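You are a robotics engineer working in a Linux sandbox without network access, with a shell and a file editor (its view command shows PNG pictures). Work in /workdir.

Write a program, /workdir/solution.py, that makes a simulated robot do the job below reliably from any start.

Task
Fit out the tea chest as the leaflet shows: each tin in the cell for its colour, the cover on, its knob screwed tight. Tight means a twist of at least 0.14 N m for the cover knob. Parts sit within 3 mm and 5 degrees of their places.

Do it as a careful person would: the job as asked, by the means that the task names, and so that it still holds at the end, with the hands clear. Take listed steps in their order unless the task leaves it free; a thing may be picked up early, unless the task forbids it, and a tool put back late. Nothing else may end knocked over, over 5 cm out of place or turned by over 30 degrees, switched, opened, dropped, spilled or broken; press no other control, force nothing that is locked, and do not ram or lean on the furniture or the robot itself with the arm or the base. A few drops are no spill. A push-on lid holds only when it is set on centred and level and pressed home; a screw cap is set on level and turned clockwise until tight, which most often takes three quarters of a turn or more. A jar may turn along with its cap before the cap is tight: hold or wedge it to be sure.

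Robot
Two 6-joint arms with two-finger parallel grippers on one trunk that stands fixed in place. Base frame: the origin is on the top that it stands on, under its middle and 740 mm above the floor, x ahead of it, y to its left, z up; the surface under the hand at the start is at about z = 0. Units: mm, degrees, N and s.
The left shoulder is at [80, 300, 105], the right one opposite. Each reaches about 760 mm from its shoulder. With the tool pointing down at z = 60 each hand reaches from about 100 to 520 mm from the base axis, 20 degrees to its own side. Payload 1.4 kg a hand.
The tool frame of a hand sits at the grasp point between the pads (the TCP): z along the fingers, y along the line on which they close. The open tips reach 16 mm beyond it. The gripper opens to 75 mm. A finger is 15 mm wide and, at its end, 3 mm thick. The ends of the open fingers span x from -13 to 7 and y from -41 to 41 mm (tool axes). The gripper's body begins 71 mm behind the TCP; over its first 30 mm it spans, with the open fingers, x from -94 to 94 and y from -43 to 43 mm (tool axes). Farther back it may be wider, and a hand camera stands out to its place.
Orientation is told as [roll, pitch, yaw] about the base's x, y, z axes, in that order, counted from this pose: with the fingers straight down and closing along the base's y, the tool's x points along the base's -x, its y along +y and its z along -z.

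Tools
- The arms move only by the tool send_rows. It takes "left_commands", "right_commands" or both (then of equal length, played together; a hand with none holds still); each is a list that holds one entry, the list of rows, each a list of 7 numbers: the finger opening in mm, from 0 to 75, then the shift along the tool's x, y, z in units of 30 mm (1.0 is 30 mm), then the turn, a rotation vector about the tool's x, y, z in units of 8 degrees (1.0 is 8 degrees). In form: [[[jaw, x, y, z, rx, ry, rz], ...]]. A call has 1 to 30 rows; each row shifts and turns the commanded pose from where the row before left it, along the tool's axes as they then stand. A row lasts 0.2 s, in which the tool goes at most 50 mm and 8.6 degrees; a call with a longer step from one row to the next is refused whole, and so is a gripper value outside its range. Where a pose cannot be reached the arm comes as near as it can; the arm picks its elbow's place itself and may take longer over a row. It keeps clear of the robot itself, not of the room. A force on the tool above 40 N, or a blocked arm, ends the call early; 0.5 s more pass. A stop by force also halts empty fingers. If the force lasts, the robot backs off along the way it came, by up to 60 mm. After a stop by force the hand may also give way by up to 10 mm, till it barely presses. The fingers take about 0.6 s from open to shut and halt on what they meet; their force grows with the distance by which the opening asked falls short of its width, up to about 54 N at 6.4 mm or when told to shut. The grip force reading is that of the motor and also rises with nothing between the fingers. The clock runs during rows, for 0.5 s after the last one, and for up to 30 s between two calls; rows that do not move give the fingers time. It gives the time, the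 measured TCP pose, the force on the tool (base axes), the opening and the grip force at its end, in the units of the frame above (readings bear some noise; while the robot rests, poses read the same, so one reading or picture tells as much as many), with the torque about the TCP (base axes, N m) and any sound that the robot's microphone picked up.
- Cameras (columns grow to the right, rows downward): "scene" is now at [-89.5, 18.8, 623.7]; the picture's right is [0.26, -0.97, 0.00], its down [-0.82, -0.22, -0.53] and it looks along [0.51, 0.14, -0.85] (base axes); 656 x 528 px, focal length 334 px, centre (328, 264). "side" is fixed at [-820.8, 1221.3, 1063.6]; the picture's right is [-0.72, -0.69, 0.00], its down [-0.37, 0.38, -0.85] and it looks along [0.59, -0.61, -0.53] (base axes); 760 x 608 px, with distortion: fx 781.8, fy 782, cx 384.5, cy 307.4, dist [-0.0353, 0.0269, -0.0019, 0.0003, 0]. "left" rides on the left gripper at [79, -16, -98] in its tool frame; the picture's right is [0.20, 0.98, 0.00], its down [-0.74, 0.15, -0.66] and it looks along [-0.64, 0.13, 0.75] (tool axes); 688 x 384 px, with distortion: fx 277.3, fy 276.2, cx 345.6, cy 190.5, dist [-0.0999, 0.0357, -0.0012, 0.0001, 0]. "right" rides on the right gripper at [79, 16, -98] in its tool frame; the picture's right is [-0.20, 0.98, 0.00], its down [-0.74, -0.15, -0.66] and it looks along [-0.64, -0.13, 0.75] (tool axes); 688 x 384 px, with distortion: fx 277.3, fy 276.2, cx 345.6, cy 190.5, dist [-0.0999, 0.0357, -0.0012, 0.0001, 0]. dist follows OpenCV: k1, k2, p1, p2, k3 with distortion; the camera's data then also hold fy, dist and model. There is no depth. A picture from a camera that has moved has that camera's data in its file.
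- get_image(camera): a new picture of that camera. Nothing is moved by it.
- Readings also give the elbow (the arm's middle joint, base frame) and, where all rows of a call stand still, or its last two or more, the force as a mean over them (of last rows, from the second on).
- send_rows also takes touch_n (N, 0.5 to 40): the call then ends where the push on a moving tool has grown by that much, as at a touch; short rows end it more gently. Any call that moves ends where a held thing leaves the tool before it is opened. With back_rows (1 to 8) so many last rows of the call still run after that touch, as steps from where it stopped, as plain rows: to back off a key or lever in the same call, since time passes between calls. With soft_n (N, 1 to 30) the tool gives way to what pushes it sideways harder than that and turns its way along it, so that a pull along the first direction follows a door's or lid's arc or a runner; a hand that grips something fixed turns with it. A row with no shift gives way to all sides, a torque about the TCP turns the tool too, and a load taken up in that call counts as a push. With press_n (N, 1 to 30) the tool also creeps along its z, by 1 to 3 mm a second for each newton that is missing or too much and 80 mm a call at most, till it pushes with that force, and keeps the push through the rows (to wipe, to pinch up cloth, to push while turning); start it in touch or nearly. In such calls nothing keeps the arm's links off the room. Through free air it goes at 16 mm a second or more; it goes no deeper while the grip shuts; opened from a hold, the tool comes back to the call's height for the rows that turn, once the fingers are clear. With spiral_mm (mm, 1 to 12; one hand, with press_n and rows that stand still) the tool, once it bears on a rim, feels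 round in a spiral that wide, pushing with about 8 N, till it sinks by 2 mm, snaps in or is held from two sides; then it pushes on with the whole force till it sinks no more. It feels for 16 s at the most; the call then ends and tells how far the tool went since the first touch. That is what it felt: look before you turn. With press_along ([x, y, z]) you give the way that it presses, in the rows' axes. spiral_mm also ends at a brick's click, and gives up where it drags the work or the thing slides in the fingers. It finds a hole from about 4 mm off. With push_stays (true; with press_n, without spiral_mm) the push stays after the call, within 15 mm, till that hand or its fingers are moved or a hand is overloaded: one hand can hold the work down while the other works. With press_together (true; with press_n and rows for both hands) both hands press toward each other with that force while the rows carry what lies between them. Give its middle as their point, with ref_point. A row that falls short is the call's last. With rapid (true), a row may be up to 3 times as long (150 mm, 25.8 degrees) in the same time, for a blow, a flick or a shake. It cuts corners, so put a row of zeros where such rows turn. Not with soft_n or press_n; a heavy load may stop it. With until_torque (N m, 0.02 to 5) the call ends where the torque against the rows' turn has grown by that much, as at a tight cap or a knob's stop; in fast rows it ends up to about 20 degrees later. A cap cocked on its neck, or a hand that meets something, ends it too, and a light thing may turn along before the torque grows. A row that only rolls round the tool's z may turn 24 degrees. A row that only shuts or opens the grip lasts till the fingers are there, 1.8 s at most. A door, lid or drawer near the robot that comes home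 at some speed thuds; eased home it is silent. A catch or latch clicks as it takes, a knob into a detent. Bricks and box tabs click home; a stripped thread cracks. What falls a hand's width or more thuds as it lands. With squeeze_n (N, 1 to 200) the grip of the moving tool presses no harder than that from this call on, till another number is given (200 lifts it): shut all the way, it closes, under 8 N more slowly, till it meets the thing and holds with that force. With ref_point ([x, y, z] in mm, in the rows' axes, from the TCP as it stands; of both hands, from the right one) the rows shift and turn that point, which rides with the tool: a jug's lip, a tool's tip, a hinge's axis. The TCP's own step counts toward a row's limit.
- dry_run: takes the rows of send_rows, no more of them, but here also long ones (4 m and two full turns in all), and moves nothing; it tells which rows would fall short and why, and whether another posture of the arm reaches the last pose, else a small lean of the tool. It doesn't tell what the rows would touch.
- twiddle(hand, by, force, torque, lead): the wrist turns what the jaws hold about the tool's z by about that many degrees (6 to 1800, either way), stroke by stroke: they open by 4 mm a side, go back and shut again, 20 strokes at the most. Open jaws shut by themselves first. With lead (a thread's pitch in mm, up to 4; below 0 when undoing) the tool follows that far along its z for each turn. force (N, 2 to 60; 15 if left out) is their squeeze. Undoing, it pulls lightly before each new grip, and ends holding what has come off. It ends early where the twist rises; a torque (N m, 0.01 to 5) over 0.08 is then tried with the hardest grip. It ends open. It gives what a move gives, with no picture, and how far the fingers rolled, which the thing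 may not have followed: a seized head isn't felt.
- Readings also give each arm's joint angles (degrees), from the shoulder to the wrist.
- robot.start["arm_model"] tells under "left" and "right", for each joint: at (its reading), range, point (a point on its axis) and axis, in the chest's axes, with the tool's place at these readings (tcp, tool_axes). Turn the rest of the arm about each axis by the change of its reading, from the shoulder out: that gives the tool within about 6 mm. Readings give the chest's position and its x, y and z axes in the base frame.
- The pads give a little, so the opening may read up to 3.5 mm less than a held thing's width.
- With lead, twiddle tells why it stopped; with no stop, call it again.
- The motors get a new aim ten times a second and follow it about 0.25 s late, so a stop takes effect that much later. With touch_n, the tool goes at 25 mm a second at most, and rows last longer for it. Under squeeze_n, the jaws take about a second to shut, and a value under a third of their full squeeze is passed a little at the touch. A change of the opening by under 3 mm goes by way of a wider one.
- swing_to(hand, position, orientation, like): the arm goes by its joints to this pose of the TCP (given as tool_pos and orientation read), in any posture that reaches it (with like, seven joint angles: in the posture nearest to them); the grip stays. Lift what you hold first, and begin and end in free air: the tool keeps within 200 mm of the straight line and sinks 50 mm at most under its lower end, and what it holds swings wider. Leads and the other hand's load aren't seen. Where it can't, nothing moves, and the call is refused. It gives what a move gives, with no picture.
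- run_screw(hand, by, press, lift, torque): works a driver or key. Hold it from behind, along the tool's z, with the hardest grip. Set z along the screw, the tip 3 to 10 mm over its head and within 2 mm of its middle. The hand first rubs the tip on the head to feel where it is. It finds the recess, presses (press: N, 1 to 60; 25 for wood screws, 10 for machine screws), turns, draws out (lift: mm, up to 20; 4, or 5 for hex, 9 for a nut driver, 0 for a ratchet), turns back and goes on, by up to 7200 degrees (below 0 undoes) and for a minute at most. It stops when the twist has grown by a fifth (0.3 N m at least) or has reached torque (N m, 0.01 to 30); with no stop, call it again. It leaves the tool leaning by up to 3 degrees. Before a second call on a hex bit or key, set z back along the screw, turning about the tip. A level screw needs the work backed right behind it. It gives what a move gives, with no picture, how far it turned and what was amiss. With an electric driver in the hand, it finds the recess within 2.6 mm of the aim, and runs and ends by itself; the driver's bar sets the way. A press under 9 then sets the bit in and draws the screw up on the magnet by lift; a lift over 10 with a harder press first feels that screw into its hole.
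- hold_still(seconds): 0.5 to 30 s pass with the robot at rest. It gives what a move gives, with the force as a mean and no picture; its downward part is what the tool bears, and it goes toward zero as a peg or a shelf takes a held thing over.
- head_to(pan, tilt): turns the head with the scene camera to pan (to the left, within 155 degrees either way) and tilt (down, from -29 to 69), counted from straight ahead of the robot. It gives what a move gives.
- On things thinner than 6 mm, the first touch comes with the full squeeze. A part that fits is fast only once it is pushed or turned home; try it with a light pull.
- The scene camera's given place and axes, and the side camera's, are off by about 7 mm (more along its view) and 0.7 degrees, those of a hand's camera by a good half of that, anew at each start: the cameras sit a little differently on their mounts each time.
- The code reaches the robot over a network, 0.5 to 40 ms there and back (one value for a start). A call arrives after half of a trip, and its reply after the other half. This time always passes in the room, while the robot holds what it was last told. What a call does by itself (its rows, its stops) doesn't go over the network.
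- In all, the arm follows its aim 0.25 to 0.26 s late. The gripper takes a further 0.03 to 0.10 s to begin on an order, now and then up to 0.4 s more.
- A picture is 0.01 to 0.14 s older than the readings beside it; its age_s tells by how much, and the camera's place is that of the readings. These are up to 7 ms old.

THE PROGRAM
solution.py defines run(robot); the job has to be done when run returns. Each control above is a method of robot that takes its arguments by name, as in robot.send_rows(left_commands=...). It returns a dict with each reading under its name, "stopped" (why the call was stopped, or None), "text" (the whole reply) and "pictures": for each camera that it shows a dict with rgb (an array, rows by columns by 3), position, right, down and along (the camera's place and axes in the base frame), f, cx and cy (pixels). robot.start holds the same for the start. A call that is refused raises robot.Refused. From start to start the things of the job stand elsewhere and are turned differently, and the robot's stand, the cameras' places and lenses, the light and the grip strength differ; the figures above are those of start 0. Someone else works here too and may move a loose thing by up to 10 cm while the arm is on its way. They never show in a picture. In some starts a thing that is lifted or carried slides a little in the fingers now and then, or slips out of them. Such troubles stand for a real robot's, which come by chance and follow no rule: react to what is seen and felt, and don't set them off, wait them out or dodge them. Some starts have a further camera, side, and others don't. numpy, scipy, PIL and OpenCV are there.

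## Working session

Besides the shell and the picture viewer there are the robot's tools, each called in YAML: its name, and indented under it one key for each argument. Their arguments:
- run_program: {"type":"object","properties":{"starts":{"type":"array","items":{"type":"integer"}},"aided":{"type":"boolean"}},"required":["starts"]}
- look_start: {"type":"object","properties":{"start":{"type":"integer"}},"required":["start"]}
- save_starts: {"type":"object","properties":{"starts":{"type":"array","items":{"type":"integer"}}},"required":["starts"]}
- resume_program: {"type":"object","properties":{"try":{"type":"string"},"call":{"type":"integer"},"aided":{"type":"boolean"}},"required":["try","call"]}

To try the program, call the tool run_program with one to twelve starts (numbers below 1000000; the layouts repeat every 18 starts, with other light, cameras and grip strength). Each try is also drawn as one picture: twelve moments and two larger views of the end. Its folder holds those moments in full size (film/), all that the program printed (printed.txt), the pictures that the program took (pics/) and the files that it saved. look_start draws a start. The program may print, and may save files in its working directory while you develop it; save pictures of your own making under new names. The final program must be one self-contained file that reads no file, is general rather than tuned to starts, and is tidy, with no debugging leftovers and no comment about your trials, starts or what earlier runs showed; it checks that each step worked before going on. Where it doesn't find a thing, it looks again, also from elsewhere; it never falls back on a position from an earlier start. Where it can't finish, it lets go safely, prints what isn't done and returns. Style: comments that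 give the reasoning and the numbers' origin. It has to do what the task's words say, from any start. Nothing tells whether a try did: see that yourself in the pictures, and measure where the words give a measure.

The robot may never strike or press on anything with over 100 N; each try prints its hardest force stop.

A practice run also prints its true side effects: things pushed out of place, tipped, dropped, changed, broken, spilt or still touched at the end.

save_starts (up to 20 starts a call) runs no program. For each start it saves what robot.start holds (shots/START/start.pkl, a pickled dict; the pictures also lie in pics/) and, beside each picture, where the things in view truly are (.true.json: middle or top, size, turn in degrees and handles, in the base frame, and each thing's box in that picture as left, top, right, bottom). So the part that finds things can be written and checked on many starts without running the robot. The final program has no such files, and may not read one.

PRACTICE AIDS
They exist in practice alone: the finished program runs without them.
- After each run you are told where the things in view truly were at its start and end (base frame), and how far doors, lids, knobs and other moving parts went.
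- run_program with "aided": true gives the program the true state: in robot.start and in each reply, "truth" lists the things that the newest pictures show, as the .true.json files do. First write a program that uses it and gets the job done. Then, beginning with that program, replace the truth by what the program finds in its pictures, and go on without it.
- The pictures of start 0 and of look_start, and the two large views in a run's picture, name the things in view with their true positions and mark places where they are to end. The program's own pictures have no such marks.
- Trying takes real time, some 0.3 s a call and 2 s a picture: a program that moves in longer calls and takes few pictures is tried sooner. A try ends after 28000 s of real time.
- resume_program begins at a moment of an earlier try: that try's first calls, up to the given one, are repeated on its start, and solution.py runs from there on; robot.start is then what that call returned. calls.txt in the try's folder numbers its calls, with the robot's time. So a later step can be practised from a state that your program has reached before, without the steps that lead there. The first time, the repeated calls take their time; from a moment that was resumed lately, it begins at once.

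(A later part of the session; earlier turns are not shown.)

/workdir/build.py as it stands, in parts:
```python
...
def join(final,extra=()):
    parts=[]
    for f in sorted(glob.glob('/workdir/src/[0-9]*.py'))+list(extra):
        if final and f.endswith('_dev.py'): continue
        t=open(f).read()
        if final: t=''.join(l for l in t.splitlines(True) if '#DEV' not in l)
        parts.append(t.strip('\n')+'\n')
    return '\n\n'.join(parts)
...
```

```bash
cd /workdir && cat src/30_vision.py src/40_things.py
```

```text
# ---------------------------------------------------------------- measuring in pictures

# What a mark of a model looks like in a picture.
OUTLINE, DARK_INSIDE, LIGHT_INSIDE, CREASE, LIGHT_LINE, DARK_LINE, ANY_LINE = range(7)


def marks(points, tangents, outward, kind):
    """Marks are rows of ten numbers: a point, its edge's direction, the way out, the kind."""
    rows = np.empty((len(points), 10))
    rows[:, :3], rows[:, 3:6], rows[:, 6:9], rows[:, 9] = points, tangents, outward, kind
    return rows


def line_marks(a, b, outward, kind, gap=5.0):
    a, b = np.array(a, float), np.array(b, float)
    count = max(2, int(length(b - a) / gap))
    return marks(a + np.outer((np.arange(count) + 0.5) / count, b - a), unit(b - a), outward, kind)


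def ring_marks(middle, radius, kind, count, first=0.0, last=360.0, outward=None):
    spokes = circle(count, first, last)
    return marks(middle + radius * spokes, np.cross(Z, spokes),
                 spokes if outward is None else outward, kind)


def outline_marks(solid, eye, kind=OUTLINE, gap=5.0):
    """The outline of a solid as an eye sees it."""
    eye = eye - solid.middle
    rows = [np.empty((0, 10))]
    if solid.is_round:
        radius, height = solid.half[0], solid.half[2]
        facing = heading(eye)
        spread = math.degrees(math.acos(min(1, radius / (length(eye[:2]) + 1e-9))))
        for end in (1, -1):
            # Of a face in view the far arc is outline, of a hidden face the near arc.
            in_view = end * eye[2] > height
            first, last = (spread, 360 - spread) if in_view else (-spread, spread)
            rows.append(ring_marks(solid.middle + end * height * Z, radius, kind,
                                   int(math.radians(last - first) * radius / gap),
                                   facing + first, facing + last, None if in_view else end * Z))
            if spread > 15:
                spoke = circle(1, facing + end * spread, facing + end * spread)[0]
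                side = solid.middle + radius * spoke
                rows.append(line_marks(side - height * Z, side + height * Z, spoke, kind, gap))
        return np.vstack(rows)
    for along, one, other in ((X, Y, Z), (Y, Z, X), (Z, X, Y)):
        for a, b in itertools.product((one, -one), (other, -other)):
            sees_a, sees_b = (eye @ n > abs(solid.half @ n) for n in (a, b))
            if sees_a != sees_b:
                middle, reach = solid.middle + (a + b) * solid.half, along * solid.half
                rows.append(line_marks(middle - reach, middle + reach, a + b, kind, gap))
    return np.vstack(rows)


def sample(image, pixels):
    """An image's values at pixel places of any array shape."""
    flat = np.clip(pixels, -1e4, 1e4).astype(np.float32).reshape(-1, 2)
    count = len(flat)
    grid = np.resize(flat, (count // 1024 + 1, 1024, 2))  # remap wants a picture-like map
    values = cv2.remap(image, grid, None, cv2.INTER_LINEAR, borderMode=cv2.BORDER_REPLICATE)
    return values.reshape(-1, *image.shape[2:])[:count].reshape(pixels.shape[:-1] + image.shape[2:])


class View:
    """A picture with its lens and the best known pose of its camera."""

    def __init__(self, picture, pose=None):
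        self.pose = self.stated_pose(picture) if pose is None else pose
        self.focal = np.array([picture["f"], picture.get("fy", picture["f"])])
        self.centre = np.array([picture["cx"], picture["cy"]]) - 0.5  # to pixel middles
        self.lens = np.array(picture.get("dist", np.zeros(5)), float)
        self.size = np.array(picture["rgb"].shape[1::-1])
        self.rgb = self.balanced(picture["rgb"].astype(np.float32) / 255)
        self.hsv = cv2.cvtColor(cv2.GaussianBlur(self.rgb, (0, 0), 0.8), cv2.COLOR_RGB2HSV)
        self.matches = {}
        self.screens = []  # the robot's own parts, which may stand in the way

    @staticmethod
    def stated_pose(picture):
        axes = np.array([picture["right"], picture["down"], picture["along"]], float).T
        return frame(picture["position"], spin(spin_of(axes)))

    def balanced(self, rgb):
        """Takes out the colour cast. The board and the worktop are grey and white, and
        they make up most of the brighter half of what is seen of the work area."""
        ground = np.mgrid[60:560:12, -560:620:12, 0:1].reshape(3, -1).T
        seen = sample(rgb, self.project(ground[self.shows(ground)]))
        if len(seen) < 30:
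            seen = rgb[::8, ::8].reshape(-1, 3)
        seen = seen[seen.min(1) >= np.percentile(seen.min(1), 60)]
        return rgb * (0.65 / np.maximum(np.median(seen, 0), 0.1)).astype(np.float32)

    @property
    def eye(self):
        return self.pose[:3, 3]

    def project(self, points):
        local = (np.asarray(points, float) - self.eye) @ self.pose[:3, :3]
        depth = np.maximum(local[..., 2], 1e-3)
        x, y = np.clip(local[..., 0] / depth, -9, 9), np.clip(local[..., 1] / depth, -9, 9)
        k1, k2, p1, p2, k3 = self.lens
        square = np.minimum(x * x + y * y, 3)  # the lens formula folds back outside the picture
        gain = 1 + square * (k1 + square * (k2 + square * k3))
        return self.centre + self.focal * np.stack(
            [x * gain + 2 * p1 * x * y + p2 * (square + 2 * x * x),
             y * gain + p1 * (square + 2 * y * y) + 2 * p2 * x * y], -1)

    def on_level(self, pixels, height):
        """Where the rays through pixels meet a level plane (far away if they never do)."""
        plain = (np.asarray(pixels, float).reshape(-1, 1, 2) - self.centre) / self.focal
        plain = cv2.undistortPoints(plain, np.eye(3), self.lens).reshape(-1, 2)
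        rays = np.c_[plain, np.ones(len(plain))] @ self.pose[:3, :3].T
        return self.eye + rays * ((height - self.eye[2]) / np.minimum(rays[:, 2], -1e-3))[:, None]

    def shows(self, points, others=(), grow=2.0):
        """Which points lie in the picture and behind none of the other things."""
        pixels = self.project(points)
        seen = ((pixels > 4) & (pixels < self.size - 5)).all(-1)
        for other in others:
            seen &= ~other.hides(self.eye, points, grow)
        return seen


class Trace:
    """A thing's marks in one view, with the picture's profile across each of them."""

    STEP = 0.5  # px between the samples of a profile

    def __init__(self, view, thing, pose, others, reach):
        eye = carry(inverse(pose), view.eye)
        rows = thing.marks(eye)
        seen = view.shows(carry(pose, rows[:, :3]), [*others, *view.screens])
        for solid in thing.opaque:
            seen &= ~solid.hides(eye, rows[:, :3], -0.4)
        rows = rows[seen]
        self.points, self.kinds = rows[:, :3], rows[:, 9].astype(int)

        def drift(ways):
            return (view.project(carry(pose, self.points + 0.01 * ways)) - self.pixels) / 0.01

        self.pixels = view.project(carry(pose, self.points))
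        normals = unit(drift(rows[:, 3:6])[:, ::-1] * [1, -1])
        self.normals = normals * np.sign((normals * drift(rows[:, 6:9])).sum(1) + 1e-9)[:, None]
        # How many pixels each mark moves outward for each mm and degree of the pose.
        ways = [X, Y, Z] + [np.radians(np.cross(axis, self.points)) for axis in (X, Y, Z)]
        self.slopes = np.stack([(drift(way) * self.normals).sum(1) for way in ways], 1)
        self.offsets = np.arange(-round(reach) - 4, round(reach) + 4.1, self.STEP)
        self.rate(view, thing)

    def rate(self, view, thing):
        """Scores each place on each profile from 0 to 1 for how well it fits the mark's kind."""
        places = self.pixels[:, None] + self.offsets[:, None] * self.normals[:, None]
        aside = self.normals[:, None, ::-1] * [1, -1]
        colours = sum(sample(view.rgb, places + k * aside) for k in (-1, 0, 1)) / 3
        # A camera blurs light, not grey values, so edges are placed with gamma 2.2 undone.
        edge = length(gaussian_filter1d(colours ** 2.2, 1.6, 1, order=1))
        logs = np.log(colours + 0.08)
        step = gaussian_filter1d(logs, 1.6, 1, order=1) / self.STEP
        bend = gaussian_filter1d(logs - logs.mean(1, keepdims=True), 2.2, 1, order=2) / self.STEP ** 2
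        like = sample(thing.likeness(view), places)
        inside, outside = np.roll(like, 5, 1), np.roll(like, -5, 1)
        slant = 0.5 * length(step)  # the shoulder of a step is no line
        strengths = np.array([length(step) * inside * (1 - thing.distinct * outside),
                              1.7 * step.mean(2), -1.7 * step.mean(2), length(step),
                              -1.7 * bend.mean(2) - slant, 1.7 * bend.mean(2) - slant,
                              length(bend) - slant])
        each = np.arange(len(self.kinds))
        self.strength = np.maximum(strengths[self.kinds, each], 0)
        self.strength[:, :6] = self.strength[:, -6:] = 0
        # A change of 3 % a pixel is about three times the cameras' grain.
        self.score = self.strength ** 2 / (self.strength ** 2 + 0.03 ** 2)
        self.sharp = np.where((self.kinds < LIGHT_LINE)[:, None], edge, length(bend))
        self.rising = np.tanh(8 * step.mean(2)) * (self.kinds < LIGHT_LINE)[:, None]

    def support(self, changes, slack):
        """The summed score of the marks for each of many changes of the pose."""
        score = self.score * np.sqrt(self.strength / (maximum_filter1d(self.strength, 9, 1) + 1e-6))
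        score = gaussian_filter1d(maximum_filter1d(score, 1 + 2 * int(slack), 1), slack, 1)
        at = np.rint((changes @ self.slopes.T - self.offsets[0]) / self.STEP).astype(int)
        return score[np.arange(len(score)), np.clip(at, 0, len(self.offsets) - 1)].sum(1)

    def peaks(self, width):
        """For each mark: the offset of its best edge nearby, its score, and its sense."""
        each = np.arange(len(self.kinds))
        at = (self.strength * np.exp(-0.5 * (self.offsets / width) ** 2)).argmax(1)
        score, rising = self.score[each, at], self.rising[each, at]
        around = np.clip(at, 4, len(self.offsets) - 5)[:, None] + np.arange(-3, 4)
        at = around[each, self.sharp[each[:, None], around].argmax(1)]
        low, top, high = (self.sharp[each, at + k] for k in (-1, 0, 1))
        between = np.clip((high - low) / (2 * np.maximum(2 * top - low - high, 1e-9)), -0.5, 0.5)
        return self.offsets[at] + between * self.STEP, score, rising


class Fit:
    """A thing's pose, fitted to its edges in some views.

    doubt: how far off the first guess may be (one sigma, in the thing's own axes).
    Afterwards, count tells how many marks were found where the pose puts them, share
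    which part of the marks in view that is, and spread the covariance of the pose.
    """

    NOISE = 0.5  # px; thrice the scatter of a mark, as neighbouring marks err together

    def __init__(self, thing, views, guess, doubt, others=()):
        self.thing, self.views, self.others = thing, views, others
        self.guess, self.doubt = guess, np.array(doubt, float)
        self.pose, self.count, self.share = guess, 0, 0.0
        self.spread = np.diag(self.doubt ** 2)
        for scale in (1.0, 0.3):
            self.search(scale)
        for width in (2.0, 1.5, 1.2):
            self.polish(width)
        sketch(self)  #DEV

    def traces(self, reach):
        traces = [Trace(view, self.thing, self.pose, self.others, reach) for view in self.views]
        return [trace for trace in traces if len(trace.kinds)]

    def search(self, scale):
        """Tries many poses at once and closes in on the best, so stray edges don't mislead."""
        slopes = [trace.slopes for trace in self.traces(1)]
        if not slopes:
            return
        slopes = np.vstack(slopes)
        traces = self.traces(np.clip(2.5 * scale * length(slopes * self.doubt).max(), 3, 45))
        so_far = change_between(self.guess, self.pose)
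        dice = np.random.default_rng(0)
        changes = dice.normal(size=(2500, 6)) * self.doubt * scale * 1.2
        for _ in range(6):
            slack = np.clip((changes @ slopes.T).std(0).mean() / 2.5, 1, 6)
            worth = sum(trace.support(changes, slack) for trace in traces)
            worth -= 0.004 * len(slopes) * (((so_far + changes) / self.doubt) ** 2).sum(1)
            best = changes[np.argsort(-worth)[:25]]
            scatter = dice.normal(size=(700, 25)) @ (best - best.mean(0)) / 5
            changes = np.vstack([best, best[dice.integers(10, size=700)] + 0.7 * scatter])
        self.pose = nudged(self.pose, best[0])

    def polish(self, width):
        """Robust least squares. A seventh unknown takes up how far light bleeds into dark."""
        traces = self.traces(4)
        if not traces:
            return
        offsets, scores, rising = np.hstack([trace.peaks(width) for trace in traces])
        slopes = np.c_[np.vstack([trace.slopes for trace in traces]), rising]
        firmness = 1 / np.r_[self.doubt, 0.15] ** 2
        so_far = np.r_[change_between(self.guess, self.pose), 0]
        change = np.zeros(7)
        for _ in range(6):
            misses = offsets - slopes @ change
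            weights = scores / (1 + (misses / (0.7 * width)) ** 2) ** 2 / self.NOISE ** 2
            spread = np.linalg.inv(slopes.T * weights @ slopes + np.diag(firmness))
            change = spread @ (slopes.T @ (weights * offsets) - firmness * so_far)
        self.pose, self.spread = nudged(self.pose, change), spread[:6, :6]
        self.found = (np.abs(misses) < 1.2) & (scores > 0.4)
        self.kinds = np.hstack([trace.kinds for trace in traces])
        self.count, self.share = int(self.found.sum()), float(self.found.mean())
# ---------------------------------------------------------------- the things
# Sizes are the parts' own, measured in calibrated pictures. A colour is given as ranges of
# hue, saturation and value in a balanced picture, in which the worktop has the value 0.65.

BOARD_TOP = 8.0
FLOOR, RIM = 10.0, 50.0  # of the chest, over its foot
PITCH = 56.0             # from cell to cell


def within(values, low, high, soft):
    """1 inside a range, fading to 0 over a soft border."""
    return np.clip(1 + np.minimum(values - low, high - values) / soft, 0, 1)


def colour_match(hsv, colour):
    hues, saturations, values = colour
    match = within(hsv[..., 1], *saturations, 0.12) * within(np.log(hsv[..., 2] + 1e-3), *np.log(values), 0.35)
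    if hues:
        off = (hsv[..., 0] - np.mean(hues) + 180) % 360 - 180
        match = match * within(np.abs(off), 0, np.ptp(hues) / 2, 3 + np.ptp(hues) / 4)
    return match.astype(np.float32)


class Thing:
    """Something with a pose (None while that is unknown), a shape and a look."""

    solids = ()
    colour = None
    distinct = 0.7  # how firmly an outline must have another colour outside

    def __init__(self, name, pose=None, solids=None):
        self.name, self.pose = name, pose
        if solids:
            self.solids = solids

    @property
    def opaque(self):
        return self.solids

    @property
    def place(self):
        return self.pose[:3, 3]

    def distance(self, points):
        local = carry(inverse(self.pose), points)
        return np.min([solid.distance(local) for solid in self.solids], 0)

    def hides(self, eye, points, grow):
        back = inverse(self.pose)
        eye, points = carry(back, eye), carry(back, points)
        return np.any([solid.hides(eye, points, grow) for solid in self.opaque], 0)

    def skin(self):
        return np.vstack([solid.skin() for solid in self.solids])

    def marks(self, eye):
        return np.vstack([outline_marks(solid, eye) for solid in self.solids])

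    def likeness(self, view):
        """For each pixel, how much it looks like this thing, from 0 to 1."""
        if self.colour not in view.matches:
            view.matches[self.colour] = colour_match(view.hsv, self.colour)
        return view.matches[self.colour]


class Chest(Thing):
    """Its origin is the middle of its foot; x points to the back row, y to the red end."""

    solids = (Solid((0, 0, 5), (72, 128, 5)),
              *[Solid((58 * s, 0, 30), (4, 118, 20)) for s in (1, -1)],
              *[Solid((0, 114 * s, 30), (62, 4, 20)) for s in (1, -1)])
    colour = ((15, 35), (0.28, 0.9), (0.04, 0.55))
    dots = np.array([[PITCH * row, PITCH * (1.5 - cell), FLOOR]
                     for row in (0.5, -0.5) for cell in range(4)])
    DOT_RADIUS = 15.6

    def marks(self, eye):
        rows = [ring_marks(dot, self.DOT_RADIUS, LIGHT_INSIDE, 20) for dot in self.dots]
        rows.append(outline_marks(self.solids[0], eye))
        walls = outline_marks(Solid((0, 0, 30), (62, 118, 20)), eye)
        # Where the walls stand before the plinth, wood meets wood and shows no edge.
        behind = eye + 3 * (walls[:, :3] - eye)
        return np.vstack(rows + [walls[~self.solids[0].hides(eye, behind, 1.5)]])


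class Divider(Thing):
    """Its origin is its middle; x runs along it, z is up when it stands in the chest."""

    colour = ((28, 42), (0.22, 0.8), (0.18, 0.9))
    HALF_HEIGHT = 19.0

    def __init__(self, name, span):
        super().__init__(name, solids=[Solid((0, 0, 0), (span / 2, 2, self.HALF_HEIGHT))])
        self.half = span / 2

    def marks(self, eye):
        return outline_marks(self.solids[0], eye, gap=3.0)
```

```bash
cd /workdir && cat src/42_hand.py src/45_dev.py src/50_arm.py
```

```text
@functools.cache
def hand_shape(side, opening):
    """The hand's solids, and points on its skin, in the tool's axes."""
    # A finger is a wedge. At each of these z it spans x from..to and is so thick.
    sections = ((TIP, -8, 6, 3), (-14, -29, 7.5, 7), (-55, -56, 8, 23), (-71, -75, 8, 23))
    solids, skin = [], []
    for finger in (1, -1):
        rings = np.array([[(x, finger * (opening / 2 + y), z)
                           for x, y in ((far, 0), (near, 0), (near, thick), (far, thick / 2),
                                        (far / 2, thick))] for z, far, near, thick in sections])
        for ring, following, count in zip(rings, rings[1:], (5, 4, 1)):
            solids.append(Hull(np.vstack([ring, following])))
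            skin += list(np.linspace(ring, following, count, endpoint=False))
    body = [Solid((-43, 0, -86), (52, max(45, opening / 2 + 23), 15)),
            Solid((-44, 0, -135), (33, 33, 35), is_round=True),  # the grip's motor
            Solid((87, -14 * side, -108), (27, 30, 24)),         # the camera
            Solid((30, -10 * side, -140), (50, 20, 14))]         # its bracket
    return solids + body, np.vstack(skin + [solid.skin(26) for solid in body])


class Hand(Thing):
    """The gripper; its pose is the tool's."""

    # The fingers' outline as the hand's own camera sees it, y counted outward from the pad:
    # two corners along the pad's far edge, then three along the finger's back.
    OUTLINES = {1: ((-7.6, 0, 15.7), (-40.9, 0, -30), (7.2, 1.55, 14.1), (7.8, 6.0, -13.8), (8.7, 18.4, -46.2)),
                -1: ((-9.6, 0, 14.8), (-34.0, 0, -30), (7.85, 2.05, 13.1), (7.9, 6.9, -14.2), (8.0, 19.9, -45.6))}
    colour = (None, (0, 1), (0.001, 0.4))

    def __init__(self, side, opening, pose):
        solids, self.points = hand_shape(side, round(opening))
        super().__init__("hand", pose, solids)
        self.side, self.opening = side, opening

    opaque = ()

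    def hides(self, eye, points, grow):
        back = inverse(self.pose)
        eye, points = carry(back, eye), carry(back, points)
        return np.any([solid.hides(eye, points, grow) for solid in self.solids
                       if solid.distance(eye) > 10], 0)  # a camera doesn't see its own housing

    def marks(self, eye):
        rows = []
        for finger, corners in self.OUTLINES.items():
            out = finger * self.side
            corners = (np.array(corners) + self.opening / 2 * Y) * [1, out, 1]
            for first, way in ((0, -out), (2, out), (3, out)):
                a, b = corners[first:first + 2]
                rows.append(line_marks(a + 0.06 * (b - a), b - 0.06 * (b - a), way * Y, DARK_INSIDE, 3.0))
        return np.vstack(rows)


def rod(name, a, b, radius):
    """A cylinder from one point to another."""
    way = unit(b - a)
    across = unit(np.cross(way, [0.1, 1, 0.01]))
    pose = frame((a + b) / 2, np.array([across, np.cross(way, across), way]).T)
    return Thing(name, pose, [Solid((0, 0, 0), (radius, radius, length(b - a) / 2), is_round=True)])
import pickle, time, os
np.set_printoptions(precision=2, suppress=True, linewidth=200)
DEV = dict(n=0, sketch=False, dir='.', clock=0, calls=0)


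def note(*a):
    with open(DEV['dir'] + '/log.txt', 'a') as f:
        print('[%d %.0f]' % (DEV['calls'], DEV['clock']), *a, file=f)


def drawn(fit, view, s=2):
    im = cv2.resize((np.clip(view.rgb[..., ::-1] * 1.2, 0, 1) ** .8 * 255).astype(np.uint8), None, fx=s, fy=s, interpolation=cv2.INTER_CUBIC)
    t = Trace(view, fit.thing, fit.pose, fit.others, 4)
    if len(t.kinds):
        o, sc, _ = t.peaks(1.2)
        for p, a, b in zip(t.pixels, o, sc):
            cv2.circle(im, tuple(int(v) for v in ((p + .5) * s - .5) * 16), 16, (0, 255, 0) if abs(a) < 1.2 and b > .4 else (0, 0, 255), -1, cv2.LINE_AA, 4)
    cv2.putText(im, '%s n%d %.2f' % (fit.thing.name, fit.count, fit.share), (5, im.shape[0] - 8), 0, .8, (0, 255, 255), 2)
    return im


def sketch(fit):
    if DEV['sketch']:
        DEV['n'] += 1
        cv2.imwrite('%s/f%03d_%03d_%s.jpg' % (DEV['dir'], DEV['calls'], DEV['n'], fit.thing.name.replace(' ', '')), drawn(fit, fit.views[-1]), [cv2.IMWRITE_JPEG_QUALITY, 85])


PLAIN = ('stopped', 'text', 'clock', 'truth', 'pictures', 'chest position', 'chest axes', 'head pan, tilt')


def heard(arm, reply):
    DEV['calls'] += 1
    DEV['truth'] = reply.get('truth')
    odd = {k: v for k, v in reply.items() if k not in PLAIN and not k.startswith(('left_', 'right_')) and 'allow a turn' not in k}
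    if odd or reply['stopped']:
        note('REPLY', arm.name, reply['stopped'], odd)
    with open('moves.txt', 'a') as f:
        print(DEV['calls'], arm.name[0], 'at', arm.tool[:3, 3].round(1), 'lag', arm.aim - arm.joints, 'F', arm.force.round(1), 'M', arm.moment, 'w', arm.opening, file=f)


def keep(arm, view, picture):
    DEV['calls'] += 1
    pickle.dump(dict(picture={k: v for k, v in picture.items() if k != 'rgb'}, pose=view.pose, **(dict(tool=arm.tool, side=arm.side, opening=arm.opening, joints=arm.joints, lean=arm.lean, values=arm.calibration.values) if arm else {})), open('v%03d.pkl' % DEV['calls'], 'wb'))
# ---------------------------------------------------------------- one arm


class Setback(Exception):
    """A step didn't go as planned. The job looks again and tries anew."""


class Calibration:
    """Where the tool and its camera truly are for given joint readings.

    The unknowns, in order: the joints' zeros, the pose of the arm's foot, the pose of the
    camera on the hand, and how far four of the joints sag (degrees per N m). Their sigmas
    follow the robot's description; the usual sag and the gears' play are measured ones.
    """

    USUAL = np.r_[np.zeros(18), 0.05, 0.1, 0.55, 0.8]
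    SIGMA = np.r_[[2.2] * 6, 12, 12, 5, 0.8, 0.8, 1.2, 2.5, 2.5, 3.5, [0.3] * 3, 0.04, 0.12, 0.2, 0.3]
    PLAY = np.array([0.15, 0.05, 0.03, 0.05, 0.07, 0.08])

    def __init__(self, side):
        self.side = side
        self.values = self.USUAL.copy()
        self.sightings = []  # (posture, the chest's pose, that pose as the camera saw it, weight)
        self.fingers = None  # (the hand's pose as its camera saw it, weight)

    def mount(self):
        return nudged(camera_mount(self.side), self.values[12:18])

    def tool(self, joints, lean=0.0):
        """lean tells, from -1 to 1, which way each joint last turned."""
        sag = np.r_[0, self.values[18:], 0] * weight_torques(*links(self.side, joints))
        foot = frame(shoulder(self.side))
        return (nudged(foot, self.values[6:12]) @ inverse(foot)
                @ tool_pose(self.side, joints + self.values[:6] + sag - self.PLAY * lean))

    def joints(self, pose, rounds=3):
        """The readings at which the tool truly has this pose; None beyond reach."""
        foot = frame(shoulder(self.side))
        true = joints_for(self.side, foot @ inverse(nudged(foot, self.values[6:12])) @ pose)
        if true is None:
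            return None
        joints = true - self.values[:6]
        for _ in range(rounds):
            sag = np.r_[0, self.values[18:], 0] * weight_torques(*links(self.side, joints))
            joints = true - self.values[:6] - sag
        return joints

    @staticmethod
    def weight(spread, floor):
        return np.linalg.cholesky(np.linalg.inv(spread + np.diag(np.square(floor)))).T

    def misses(self):
        mount = self.mount()
        return np.array([weight @ change_between(chest, self.tool(*posture) @ mount @ seen)
                         for posture, chest, seen, weight in self.sightings])

    def solve(self):
        def residuals(values):
            self.values = values
            seen, weight = self.fingers
            return np.r_[self.misses().ravel(), weight @ change_between(np.eye(4), self.mount() @ seen),
                         (values - self.USUAL) / self.SIGMA]

        self.values = least_squares(residuals, self.values, x_scale=self.SIGMA, loss="soft_l1",
                                    f_scale=2.5, max_nfev=6).x


class Arm:
    """Moves one arm and knows its state. Poses are true ones, unless called an aim."""

    def __init__(self, robot, name):
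        self.robot, self.name = robot, name
        self.side = 1 if name == "left" else -1
        self.calibration = Calibration(self.side)
        self.joints, self.lean = None, np.zeros(6)
        self.read(robot.start)
        self.aim = self.joints  # what the motors were last told; rows count from there
        self.jaw = self.opening
        self.load, self.grip = None, None  # what is held, and its pose in the tool's axes

    def read(self, reply):
        joints = np.delete(reply[self.name + "_joint angles"], 2)  # the third joint is a dummy
        # The angles come rounded to 0.1 degree; the tool's place, good to 0.1 mm, refines them.
        lever = levers(self.side, joints)
        miss = reply[self.name + "_tool_pos"] - tool_pose(self.side, joints)[:3, 3]
        joints = joints + lever.T @ np.linalg.solve(lever @ lever.T + (0.12 / 0.03) ** 2 * np.eye(3), miss)
        if self.joints is not None:
            moved = np.where(np.abs(joints - self.joints) > 0.11, joints - self.joints, 0)
            self.lean = np.clip(self.lean + moved / Calibration.PLAY, -1, 1)
        self.joints = joints
        self.opening = reply[self.name + "_gripper_width"]
        self.force = np.array(reply.get(self.name + "_mean force", reply[self.name + "_ft_force"]))
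        self.moment = np.array(reply[self.name + "_moment"])
        self.reply = reply  #DEV
        DEV['clock'] = reply['clock']  #DEV

    @property
    def tool(self):
        return self.calibration.tool(self.joints, self.lean)

    def view(self):
        picture = self.robot.get_image(camera=self.name)["pictures"][self.name]
        view = View(picture, self.tool @ self.calibration.mount())
        view.screens = [Hand(self.side, self.opening, self.tool)]
        keep(self, view, picture)  #DEV
        return view

    def play(self, aims, **options):
        """Sends joint aims as rows, one a row. Returns why the robot stopped them, or None."""
        for first in range(0, len(aims), 30):
            part = aims[first:first + 30]
            poses = [tool_pose(self.side, aim) for aim in (self.aim, *part)]
            rows = [[float(self.jaw), *(change_between(a, b) / [30, 30, 30, 8, 8, 8]).tolist()]
                    for a, b in zip(poses, poses[1:])]
            reply = self.robot.send_rows(**{self.name + "_commands": [rows]}, **options)
            self.read(reply)
            self.aim = part[-1]
            heard(self, reply)  #DEV
            if reply["stopped"] or any("short" in key for key in reply):
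                self.aim = self.joints  # after a stop, rows count from where the arm stands
                return reply["stopped"] or "fell short"
        return None

    def rows_through(self, postures, speed):
        """Aims along straight lines in joint space, at a speed in mm/s, easing in and out."""
        corners = np.array([self.aim, *postures])
        fine = np.vstack([np.linspace(a, b, 8, endpoint=False) for a, b in zip(corners, corners[1:])]
                         + [corners[-1]])
        poses = [tool_pose(self.side, joints) for joints in fine]
        steps = np.array([change_between(a, b) for a, b in zip(poses, poses[1:])])
        # A row lasts 0.2 s and may turn by 8.6 degrees.
        rows = np.maximum(length(steps[:, :3]) / (0.2 * speed), length(steps[:, 3:]) / min(7.5, speed / 12))
        clock = np.r_[0, np.cumsum(rows + 1e-9)]
        count = math.ceil(clock[-1] + min(1.0, clock[-1] / 2))
        pace = np.ones(count)
        pace[[0, -1]] = 0.5
        times = np.cumsum(pace) / pace.sum() * clock[-1]
        return list(np.array([np.interp(times, clock, column) for column in fine.T]).T)

    def body(self, joints=None):
        """The arm as things, to hide or to stand in the way of others."""
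        points, _, _ = links(self.side, (self.joints if joints is None else joints) + self.calibration.values[:6])
        spans = [(points[0] * [1, 1, 0], points[0] + 40 * Z, 52)]
        for a, b, radius in ((1, 2, 50), (2, 3, 50), (3, 4, 48)):
            over = 35 * unit(points[b] - points[a])
            spans.append((points[a] - over, points[b] + over, radius))
        return [rod("arm", *span) for span in spans] + [Hand(self.side, self.opening, self.tool)]

    def clearance(self, joints, obstacles, opening=None, cargo=None):
        """The least distance from the arm, its hand and cargo (points in the tool's axes)
        to the obstacles, over one posture or several."""
        skin = hand_shape(self.side, round(self.opening if opening is None else opening))[1]
        if cargo is not None:
            skin = np.vstack([skin, cargo])
        points, radii = [], []
        for posture in np.atleast_2d(joints):
            axles = links(self.side, posture + self.calibration.values[:6])[0]
            bones = np.vstack([np.linspace(axles[1], axles[2], 7)[3:], np.linspace(axles[2], axles[3], 7), axles[4]])
            points += [carry(self.calibration.tool(posture), skin), bones]
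            radii += [np.zeros(len(skin)), np.full(len(bones), 48.0)]
        points, radii = np.vstack(points), np.hstack(radii)
        return min((thing.distance(points) - radii).min() for thing in obstacles)
```

View /workdir/start0/pics/000_scene.png

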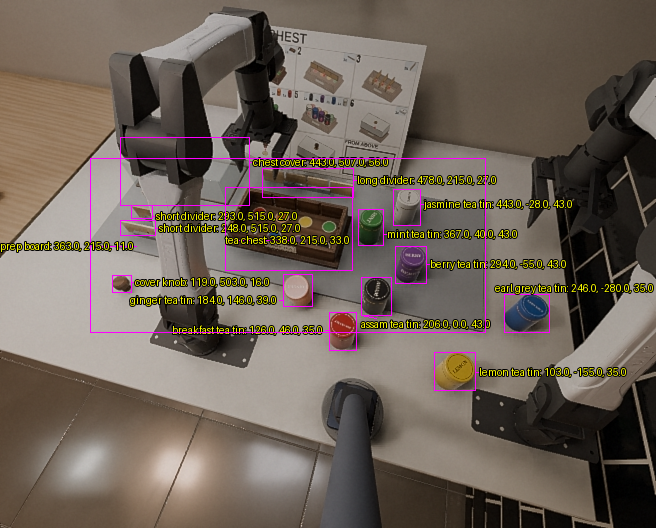

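View /workdir/start0/pics/000_side.png

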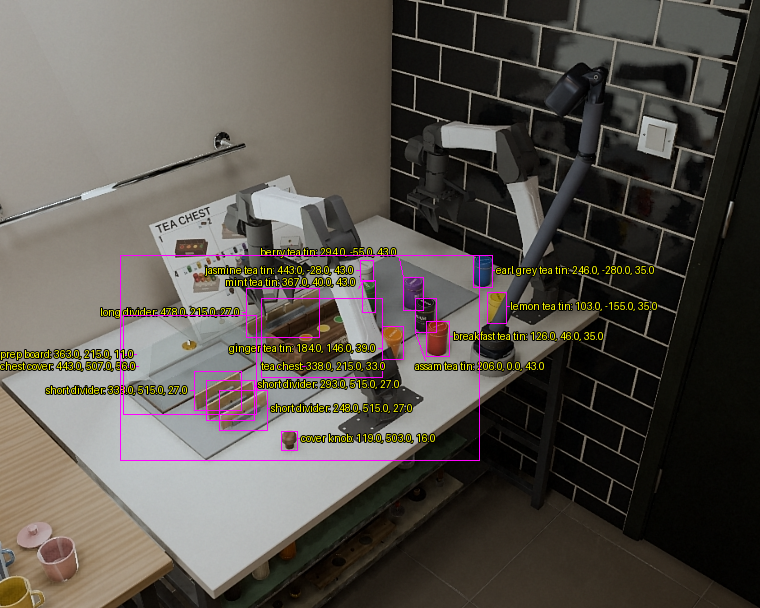

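```bash
cd /workdir && cat tmp/t1.py tmp/t2.py tmp/sheet.py && cat tmp/cal0.py | head -70 && python3 -c "
import json
d=json.load(open('shots/0/pics/'+[f for f in __import__('os').listdir('shots/0/pics') if 'side.true' in f or 'scene.true' in f][0]))
print(type(d)); 
for t in (d if isinstance(d,list) else d['things']): print(t)
"; ls shots/0 shots/0/pics runs/005_start4 runs/005_start4/pics
```

```text
from lib import *
from sheet import sheet
ims=[]
for run in('../runs/003_start4','../runs/003_start7'):
  D=pickle.load(open(run+'/cal.pk','rb'));E=[];t0=time.time()
  for d in D:
    v=View(d['p']);sd=1 if d['h']=='left' else -1;v.screens=[Hand(sd,75,v.pose@inverse(camera_mount(sd)))]
    f=Fit(Chest('chest'),[v],frame([345,10,8]),[14,14,8,2.5,2.5,3])
    f=Fit(Chest('chest'),[v],f.pose,[3,3,3,1,1,1])
    true=frame(d['cam'][1]+2*Z,d['cam'][0]);e=change_between(frame([338,15,8]),true@inverse(v.pose)@f.pose)
    if abs(e).max()>1.5: print(d['f'],e,f.count,f.share);ims.append(drawn(f,v))
    else: E.append(np.r_[e,f.share,np.sqrt(np.diag(f.spread))])
  print(np.mean(E,0),'\n',np.std(E,0),np.min(E,0)[6],(time.time()-t0)/len(D));ims.append(drawn(f,v))
sheet(ims[-2:],'a.png',2,.7)
from lib import *
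from sheet import sheet
for run in('../runs/003_start4','../runs/003_start7'):
  D=pickle.load(open(run+'/cal.pk','rb'));A=[];B=[];W=[]
  for d in D:
    v=View(d['p'],frame(d['cam'][1]+2*Z,d['cam'][0]));sd=1 if d['h']=='left' else -1;v.screens=[Hand(sd,75,v.pose@inverse(camera_mount(sd)))]
    C=frame([338,15,8]);t=Trace(v,Chest('c'),C,(),4);o,sc,ri=t.peaks(1.2);P=t.points
    wall=(t.kinds==OUTLINE)&(abs(P[:,0])<63)&(abs(P[:,1])<119);pl=(t.kinds==OUTLINE)&~wall;top=wall&(P[:,2]>49.9);dot=t.kinds!=OUTLINE
    sx=np.sign(P[:,:1])*X;sy=np.sign(P[:,1:2])*Y
    ways=[sx*(top&(abs(P[:,0])>61.9))[:,None],sy*(top&(abs(P[:,1])>117.9))[:,None],Z*top[:,None],(sx+sy)*(wall&~top)[:,None],sx*(pl&(abs(P[:,0])>71.9))[:,None],sy*(pl&(abs(P[:,1])>127.9))[:,None],Z*(pl&(P[:,2]>9.9))[:,None],Z*(pl&(P[:,2]<.1))[:,None],unit(P-Chest.dots[length(P[:,None]-Chest.dots).argmin(1)])*dot[:,None]]
    A.append(np.array([((v.project(carry(C,P+.01*w))-t.pixels)*t.normals).sum(1)*100 for w in ways]+[ri]).T);B.append(o);W.append(sc)
  A=np.vstack(A);B=np.hstack(B);W=np.hstack(W)
  r=least_squares(lambda x:(A@x-B)*W,np.zeros(10),loss='cauchy',f_scale=.3);print(r.x,np.median(abs(r.fun)))
  print([round(np.median(abs(r.fun[A[:,k]!=0])),2) for k in range(9)])
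import cv2,sys,numpy as np
def sheet(files,out,cols=3,scale=1.0,labels=None):
    ims=[cv2.imread(f) if isinstance(f,str) else f for f in files]
    ims=[cv2.resize(i,None,fx=scale,fy=scale,interpolation=cv2.INTER_AREA if scale<1 else cv2.INTER_CUBIC) for i in ims]
    h=max(i.shape[0] for i in ims);w=max(i.shape[1] for i in ims)
    rows=(len(ims)+cols-1)//cols
    S=np.zeros((rows*h,cols*w,3),np.uint8)
    for k,i in enumerate(ims):
        S[k//cols*h:k//cols*h+i.shape[0],k%cols*w:k%cols*w+i.shape[1]]=i
        t=labels[k] if labels else (files[k][-34:] if isinstance(files[k],str) else str(k))
        cv2.putText(S,t,(k%cols*w+4,k//cols*h+14),0,0.45,(0,255,255),1)
    cv2.imwrite(out,S)
if __name__=='__main__':
    sheet(sys.argv[4:],sys.argv[1],int(sys.argv[2]),float(sys.argv[3]))
import sys;sys.path.insert(0,'/workdir/tmp')
from base0 import *
import cv2,glob,itertools
from scipy.optimize import least_squares
from scipy.ndimage import map_coordinates
np.set_printoptions(precision=2,suppress=True,linewidth=170)
def proj(p,R,t,P):
    c=(np.asarray(P)-t)@R;x,y=c[...,0]/c[...,2],c[...,1]/c[...,2]
    k1,k2,p1,p2,k3=p.get('dist',np.zeros(5));r=x*x+y*y;g=1+r*(k1+r*(k2+r*k3))
    return np.stack([p['f']*(x*g+2*p1*x*y+p2*(r+2*x*x))+p['cx']-OFF,p.get('fy',p['f'])*(y*g+p1*(r+2*y*y)+2*p2*x*y)+p['cy']-OFF],-1)
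OFF=0.5
def ray(p,R,uv):
    K=np.array([[p['f'],0,p['cx']-OFF],[0,p.get('fy',p['f']),p['cy']-OFF],[0,0,1]])
    u=cv2.undistortPointsIter(np.array(uv,float).reshape(-1,1,2),K,np.array(p.get('dist',np.zeros(5)),float),None,None,(3,30,1e-9)).reshape(-1,2)
    return np.c_[u,np.ones(len(u))]@R.T
DOTS=np.array([[28*a,84-56*k,0] for a in(1,-1) for k in range(4)],float)
def blobs(rgb):
    g=cv2.GaussianBlur(rgb.max(2),(0,0),.7);out=[]
    for th in range(60,220,12):
        cs,hi=cv2.findContours((g>th).astype(np.uint8),cv2.RETR_CCOMP,cv2.CHAIN_APPROX_NONE)
        for c,h in zip(cs,hi[0] if hi is not None else []):
            if h[3]>=0 or not 40<len(c)<250: continue
            e=cv2.fitEllipse(c);A=cv2.contourArea(c)
            if abs(A/(np.pi/4*e[1][0]*e[1][1]+1e-9)-1)<.02 and e[1][0]>.4*e[1][1] and all(np.hypot(*(np.array(e[0])-o))>5 for o in out): out.append(np.array(e[0]))
    return np.array(out)
def chestpose(p,C,rad=15):
    R=np.array([p['right'],p['down'],p['along']]).T;R=Ro.from_matrix(R).as_matrix();t=np.array(p['position'])
    uv=blobs(p['rgb']);d=ray(p,R,uv);X=(t+d*((C[2]-t[2])/d[:,2])[:,None]-C);z=X[:,0]+1j*X[:,1];m=DOTS[:,0]+1j*DOTS[:,1]
    best=(0,)
    for i,j in itertools.combinations(range(len(z)),2):
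        for a,b in itertools.permutations(range(8),2):
            s=(z[j]-z[i])/(m[b]-m[a])
            if abs(s-1)>.2: continue
            o=z[i]-s*m[a];D=abs((s*m+o)[:,None]-z);sc=(D.min(1)<8).sum()-abs(o)/100
            if sc>best[0]: best=(sc,np.where(D.min(1)<8)[0],D.argmin(1))
    if best[0]<3.2: return None
    idx=best[1];u=uv[best[2][idx]]
    def cam(x): return Ro.from_rotvec(x[:3],degrees=True).as_matrix()@R,t+x[3:6]
    x=least_squares(lambda x:np.r_[(proj(p,*cam(x),C+DOTS[idx])-u).ravel(),x/[30,30,30,100,100,100]],np.zeros(6)).x
    x=np.r_[x,rad];g=cv2.GaussianBlur(p['rgb'].astype(np.float32).mean(2),(0,0),.6)
    an=np.arange(24)*np.pi/12;U=np.tile(np.c_[np.cos(an),np.sin(an),0*an],(len(idx),1));B=np.repeat(C+DOTS[idx],24,0)
    for it in range(3):
        a=proj(p,*cam(x),B+U*x[6]);tn=proj(p,*cam(x),B+U*x[6]+np.cross(U,[0,0,.1]))-a;n=tn[:,::-1]*[1,-1];n/=np.linalg.norm(n,axis=1)[:,None]
        n*=np.sign(((a-proj(p,*cam(x),B))*n).sum(1))[:,None]
        s=np.arange(-3,3.01,.1);Q=a[:,None]+n[:,None]*s[:,None];pr=map_coordinates(g,[Q[...,1],Q[...,0]],order=3);gr=-np.gradient(pr,axis=1)
        e=a+n*s[gr.argmax(1)][:,None]
        r=least_squares(lambda x:((proj(p,*cam(x),B+U*x[6])-e)*n).sum(1),x,loss='cauchy',f_scale=.3);x=r.x
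    return cam(x),x,len(idx),np.median(abs(r.fun)),(B,U,e,n)
if __name__=='__main__':
  for run,y0 in [(a,float(b)) for a,b in zip(sys.argv[1::2],sys.argv[2::2])]:
    out=[]
    for f in sorted(glob.glob(run+'/p*_left.pkl')+glob.glob(run+'/p*_right.pkl')):
        d=pickle.load(open(f,'rb'));h=f.split('_')[-1][:-4];p=d['r']['pictures'][h]
        r=chestpose(p,np.array([338,y0,16.]))
        if r is None: continue
        if len(out)%6==0: print(f[-13:],r[1],r[2],'%.2f'%r[3])
        out.append(dict(f=f,h=h,p=p,cam=r[0],x=r[1],obs=r[4],last=d['last'],n=r[2]))
    print(len(out));pickle.dump(out,open(run+'/cal.pk','wb'))
<class 'dict'>
{'name': 'long divider', 'centre': [478.0, 215.0, 27.0], 'size': [227.0, 4.0, 38.0], 'yaw': -90.0, 'tilt': 0, 'foot_top_z': [8.0, 46.0], 'box': [246, 288, 319, 337]}
{'name': 'short divider', 'centre': [248.0, 515.0, 27.0], 'size': [115.0, 4.0, 38.0], 'yaw': -90.0, 'tilt': 0, 'foot_top_z': [8.0, 46.0], 'box': [219, 390, 267, 430]}
{'name': 'short divider', 'centre': [293.0, 515.0, 27.0], 'size': [115.0, 4.0, 38.0], 'yaw': -90.0, 'tilt': 0, 'foot_top_z': [8.0, 46.0], 'box': [206, 380, 254, 420]}
{'name': 'short divider', 'centre': [338.0, 515.0, 27.0], 'size': [115.0, 4.0, 38.0], 'yaw': -90.0, 'tilt': 0, 'foot_top_z': [8.0, 46.0], 'box': [194, 371, 241, 410]}
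{'name': 'breakfast tea tin', 'centre': [126.0, 46.0, 35.0], 'size': [48.0, 48.0, 70.0], 'yaw': 77.0, 'tilt': 0, 'foot_top_z': [0.0, 70.0], 'box': [426, 321, 449, 356]}
{'name': 'ginger tea tin', 'centre': [184.0, 146.0, 39.0], 'size': [48.0, 48.0, 70.0], 'yaw': 102.0, 'tilt': 14, 'foot_top_z': [-1.0, 80.0], 'box': [382, 326, 403, 359]}
{'name': 'lemon tea tin', 'centre': [103.0, -155.0, 35.0], 'size': [48.0, 48.0, 70.0], 'yaw': -39.0, 'tilt': 0, 'foot_top_z': [0.0, 70.0], 'box': [487, 292, 506, 323]}
{'name': 'mint tea tin', 'centre': [367.0, 40.0, 43.0], 'size': [48.0, 48.0, 70.0], 'yaw': 157.0, 'tilt': 0, 'foot_top_z': [8.0, 78.0], 'box': [362, 280, 375, 312]}
{'name': 'jasmine tea tin', 'centre': [443.0, -28.0, 43.0], 'size': [48.0, 48.0, 70.0], 'yaw': -178.0, 'tilt': 0, 'foot_top_z': [8.0, 78.0], 'box': [360, 260, 373, 281]}
{'name': 'earl grey tea tin', 'centre': [246.0, -280.0, 35.0], 'size': [48.0, 48.0, 70.0], 'yaw': 57.0, 'tilt': 0, 'foot_top_z': [0.0, 70.0], 'box': [473, 255, 492, 287]}
{'name': 'berry tea tin', 'centre': [294.0, -55.0, 43.0], 'size': [48.0, 48.0, 70.0], 'yaw': -80.0, 'tilt': 0, 'foot_top_z': [8.0, 78.0], 'box': [403, 277, 423, 310]}
{'name': 'assam tea tin', 'centre': [206.0, 0.0, 43.0], 'size': [48.0, 48.0, 70.0], 'yaw': 179.0, 'tilt': 0, 'foot_top_z': [8.0, 78.0], 'box': [415, 298, 436, 332]}
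{'name': 'chest cover', 'centre': [443.0, 507.0, 56.0], 'size': [247.0, 135.0, 95.0], 'yaw': -90.0, 'tilt': 0, 'foot_top_z': [8.0, 103.0], 'box': [123, 315, 256, 414]}
{'name': 'cover knob', 'centre': [119.0, 503.0, 16.0], 'size': [30.0, 30.0, 32.0], 'yaw': -10.0, 'tilt': 0, 'foot_top_z': [0.0, 32.0], 'box': [281, 431, 297, 450]}
{'name': 'tea chest', 'centre': [338.0, 215.0, 33.0], 'size': [256.0, 144.0, 50.0], 'yaw': -90.0, 'tilt': 0, 'foot_top_z': [8.0, 58.0], 'box': [261, 298, 382, 377]}
{'name': 'prep board', 'centre': [363.0, 215.0, 11.0], 'size': [860.0, 320.0, 22.0], 'yaw': -90.0, 'tilt': 0, 'foot_top_z': [0.0, 22.0], 'box': [120, 255, 479, 460]}
runs/005_start4:
L.pkl
calls.txt
film
film.png
p00_left.pkl
p01_left.pkl
p02_left.pkl
p03_left.pkl
p04_right.pkl
p05_right.pkl
p06_right.pkl
p07_right.pkl
p08_right.pkl
p09_right.pkl
p10_left.pkl
p11_left.pkl
p12_left.pkl
p13_left.pkl
p14_left.pkl
p15_left.pkl
p16_left.pkl
p17_left.pkl
p18_right.pkl
p19_right.pkl
pics
printed.txt
solution.py

runs/005_start4/pics:
000_left.json
000_left.png
000_right.json
000_right.png
000_scene.json
000_scene.png
000_side.json
000_side.png
077_left.json
077_left.png
079_left.json
079_left.png
081_left.json
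081_left.png
083_left.json
083_left.png
087_right.json
087_right.png
089_right.json
089_right.png
091_right.json
091_right.png
094_right.json
094_right.png
097_right.json
097_right.png
099_right.json
099_right.png
104_left.json
104_left.png
107_left.json
107_left.png
109_left.json
109_left.png
111_left.json
111_left.png
113_left.json
113_left.png
115_left.json
115_left.png
118_left.json
118_left.png
120_left.json
120_left.png
123_right.json
123_right.png
125_right.json
125_right.png

shots/0:
pics
start.pkl

shots/0/pics:
000_left.json
000_left.png
000_left.true.json
000_right.json
000_right.png
000_right.true.json
000_scene.json
000_scene.png
000_scene.true.json
000_side.json
000_side.png
000_side.true.json
```

```bash
cd /workdir && cat > tmp/lay.py <<'E'
import json,glob,pickle
def layout(s):
    T={}
    for f in glob.glob(f'/workdir/shots/{s}/pics/*.true.json'):
        d=json.load(open(f))
        for t in d['things']:
            T[(t['name'],tuple(t['centre']))]=t
    return list(T.values())
if __name__=='__main__':
  for s in range(18):
    L=layout(s);y0=[t for t in L if t['name']=='tea chest'][0]['centre'][1]
    o=[]
    for nm in 'breakfast ginger lemon mint jasmine earl berry assam'.split()+['chest cover','cover knob']:
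        t=[t for t in L if t['name'].startswith(nm)]
        if not t: o.append('?');continue
        t=t[0];c=t['centre'];o.append('%d,%d%s'%(c[0],c[1],('/t%d'%t['tilt'] if t['tilt'] else '')+('/y%d'%t['yaw'] if t['tilt']>45 or nm=='chest cover' else '')))
    print(s,'y0=%d'%y0,' | '.join(o))
E
python3 tmp/lay.py; cd runs/005_start4/pics; python3 ../../../tmp/sheet.py /workdir/tmp/a.png 3 0.9 077_left.png 081_left.png 087_right.png 091_right.png 104_left.png 109_left.png 113_left.png 118_left.png 123_right.png
```

```text
0 y0=215 126,46 | 184,146/t14 | 103,-155 | 367,40 | 443,-28 | 246,-280 | 294,-55 | 206,0 | 443,507/y-90 | 119,503Traceback (most recent call last):
  File "/workdir/tmp/lay.py", line 11, in <module>
    L=layout(s);y0=[t for t in L if t['name']=='tea chest'][0]['centre'][1]
                   ~~~~~~~~~~~~~~~~~~~~~~~~~~~~~~~~~~~~~~~~^^^
IndexError: list index out of range
```

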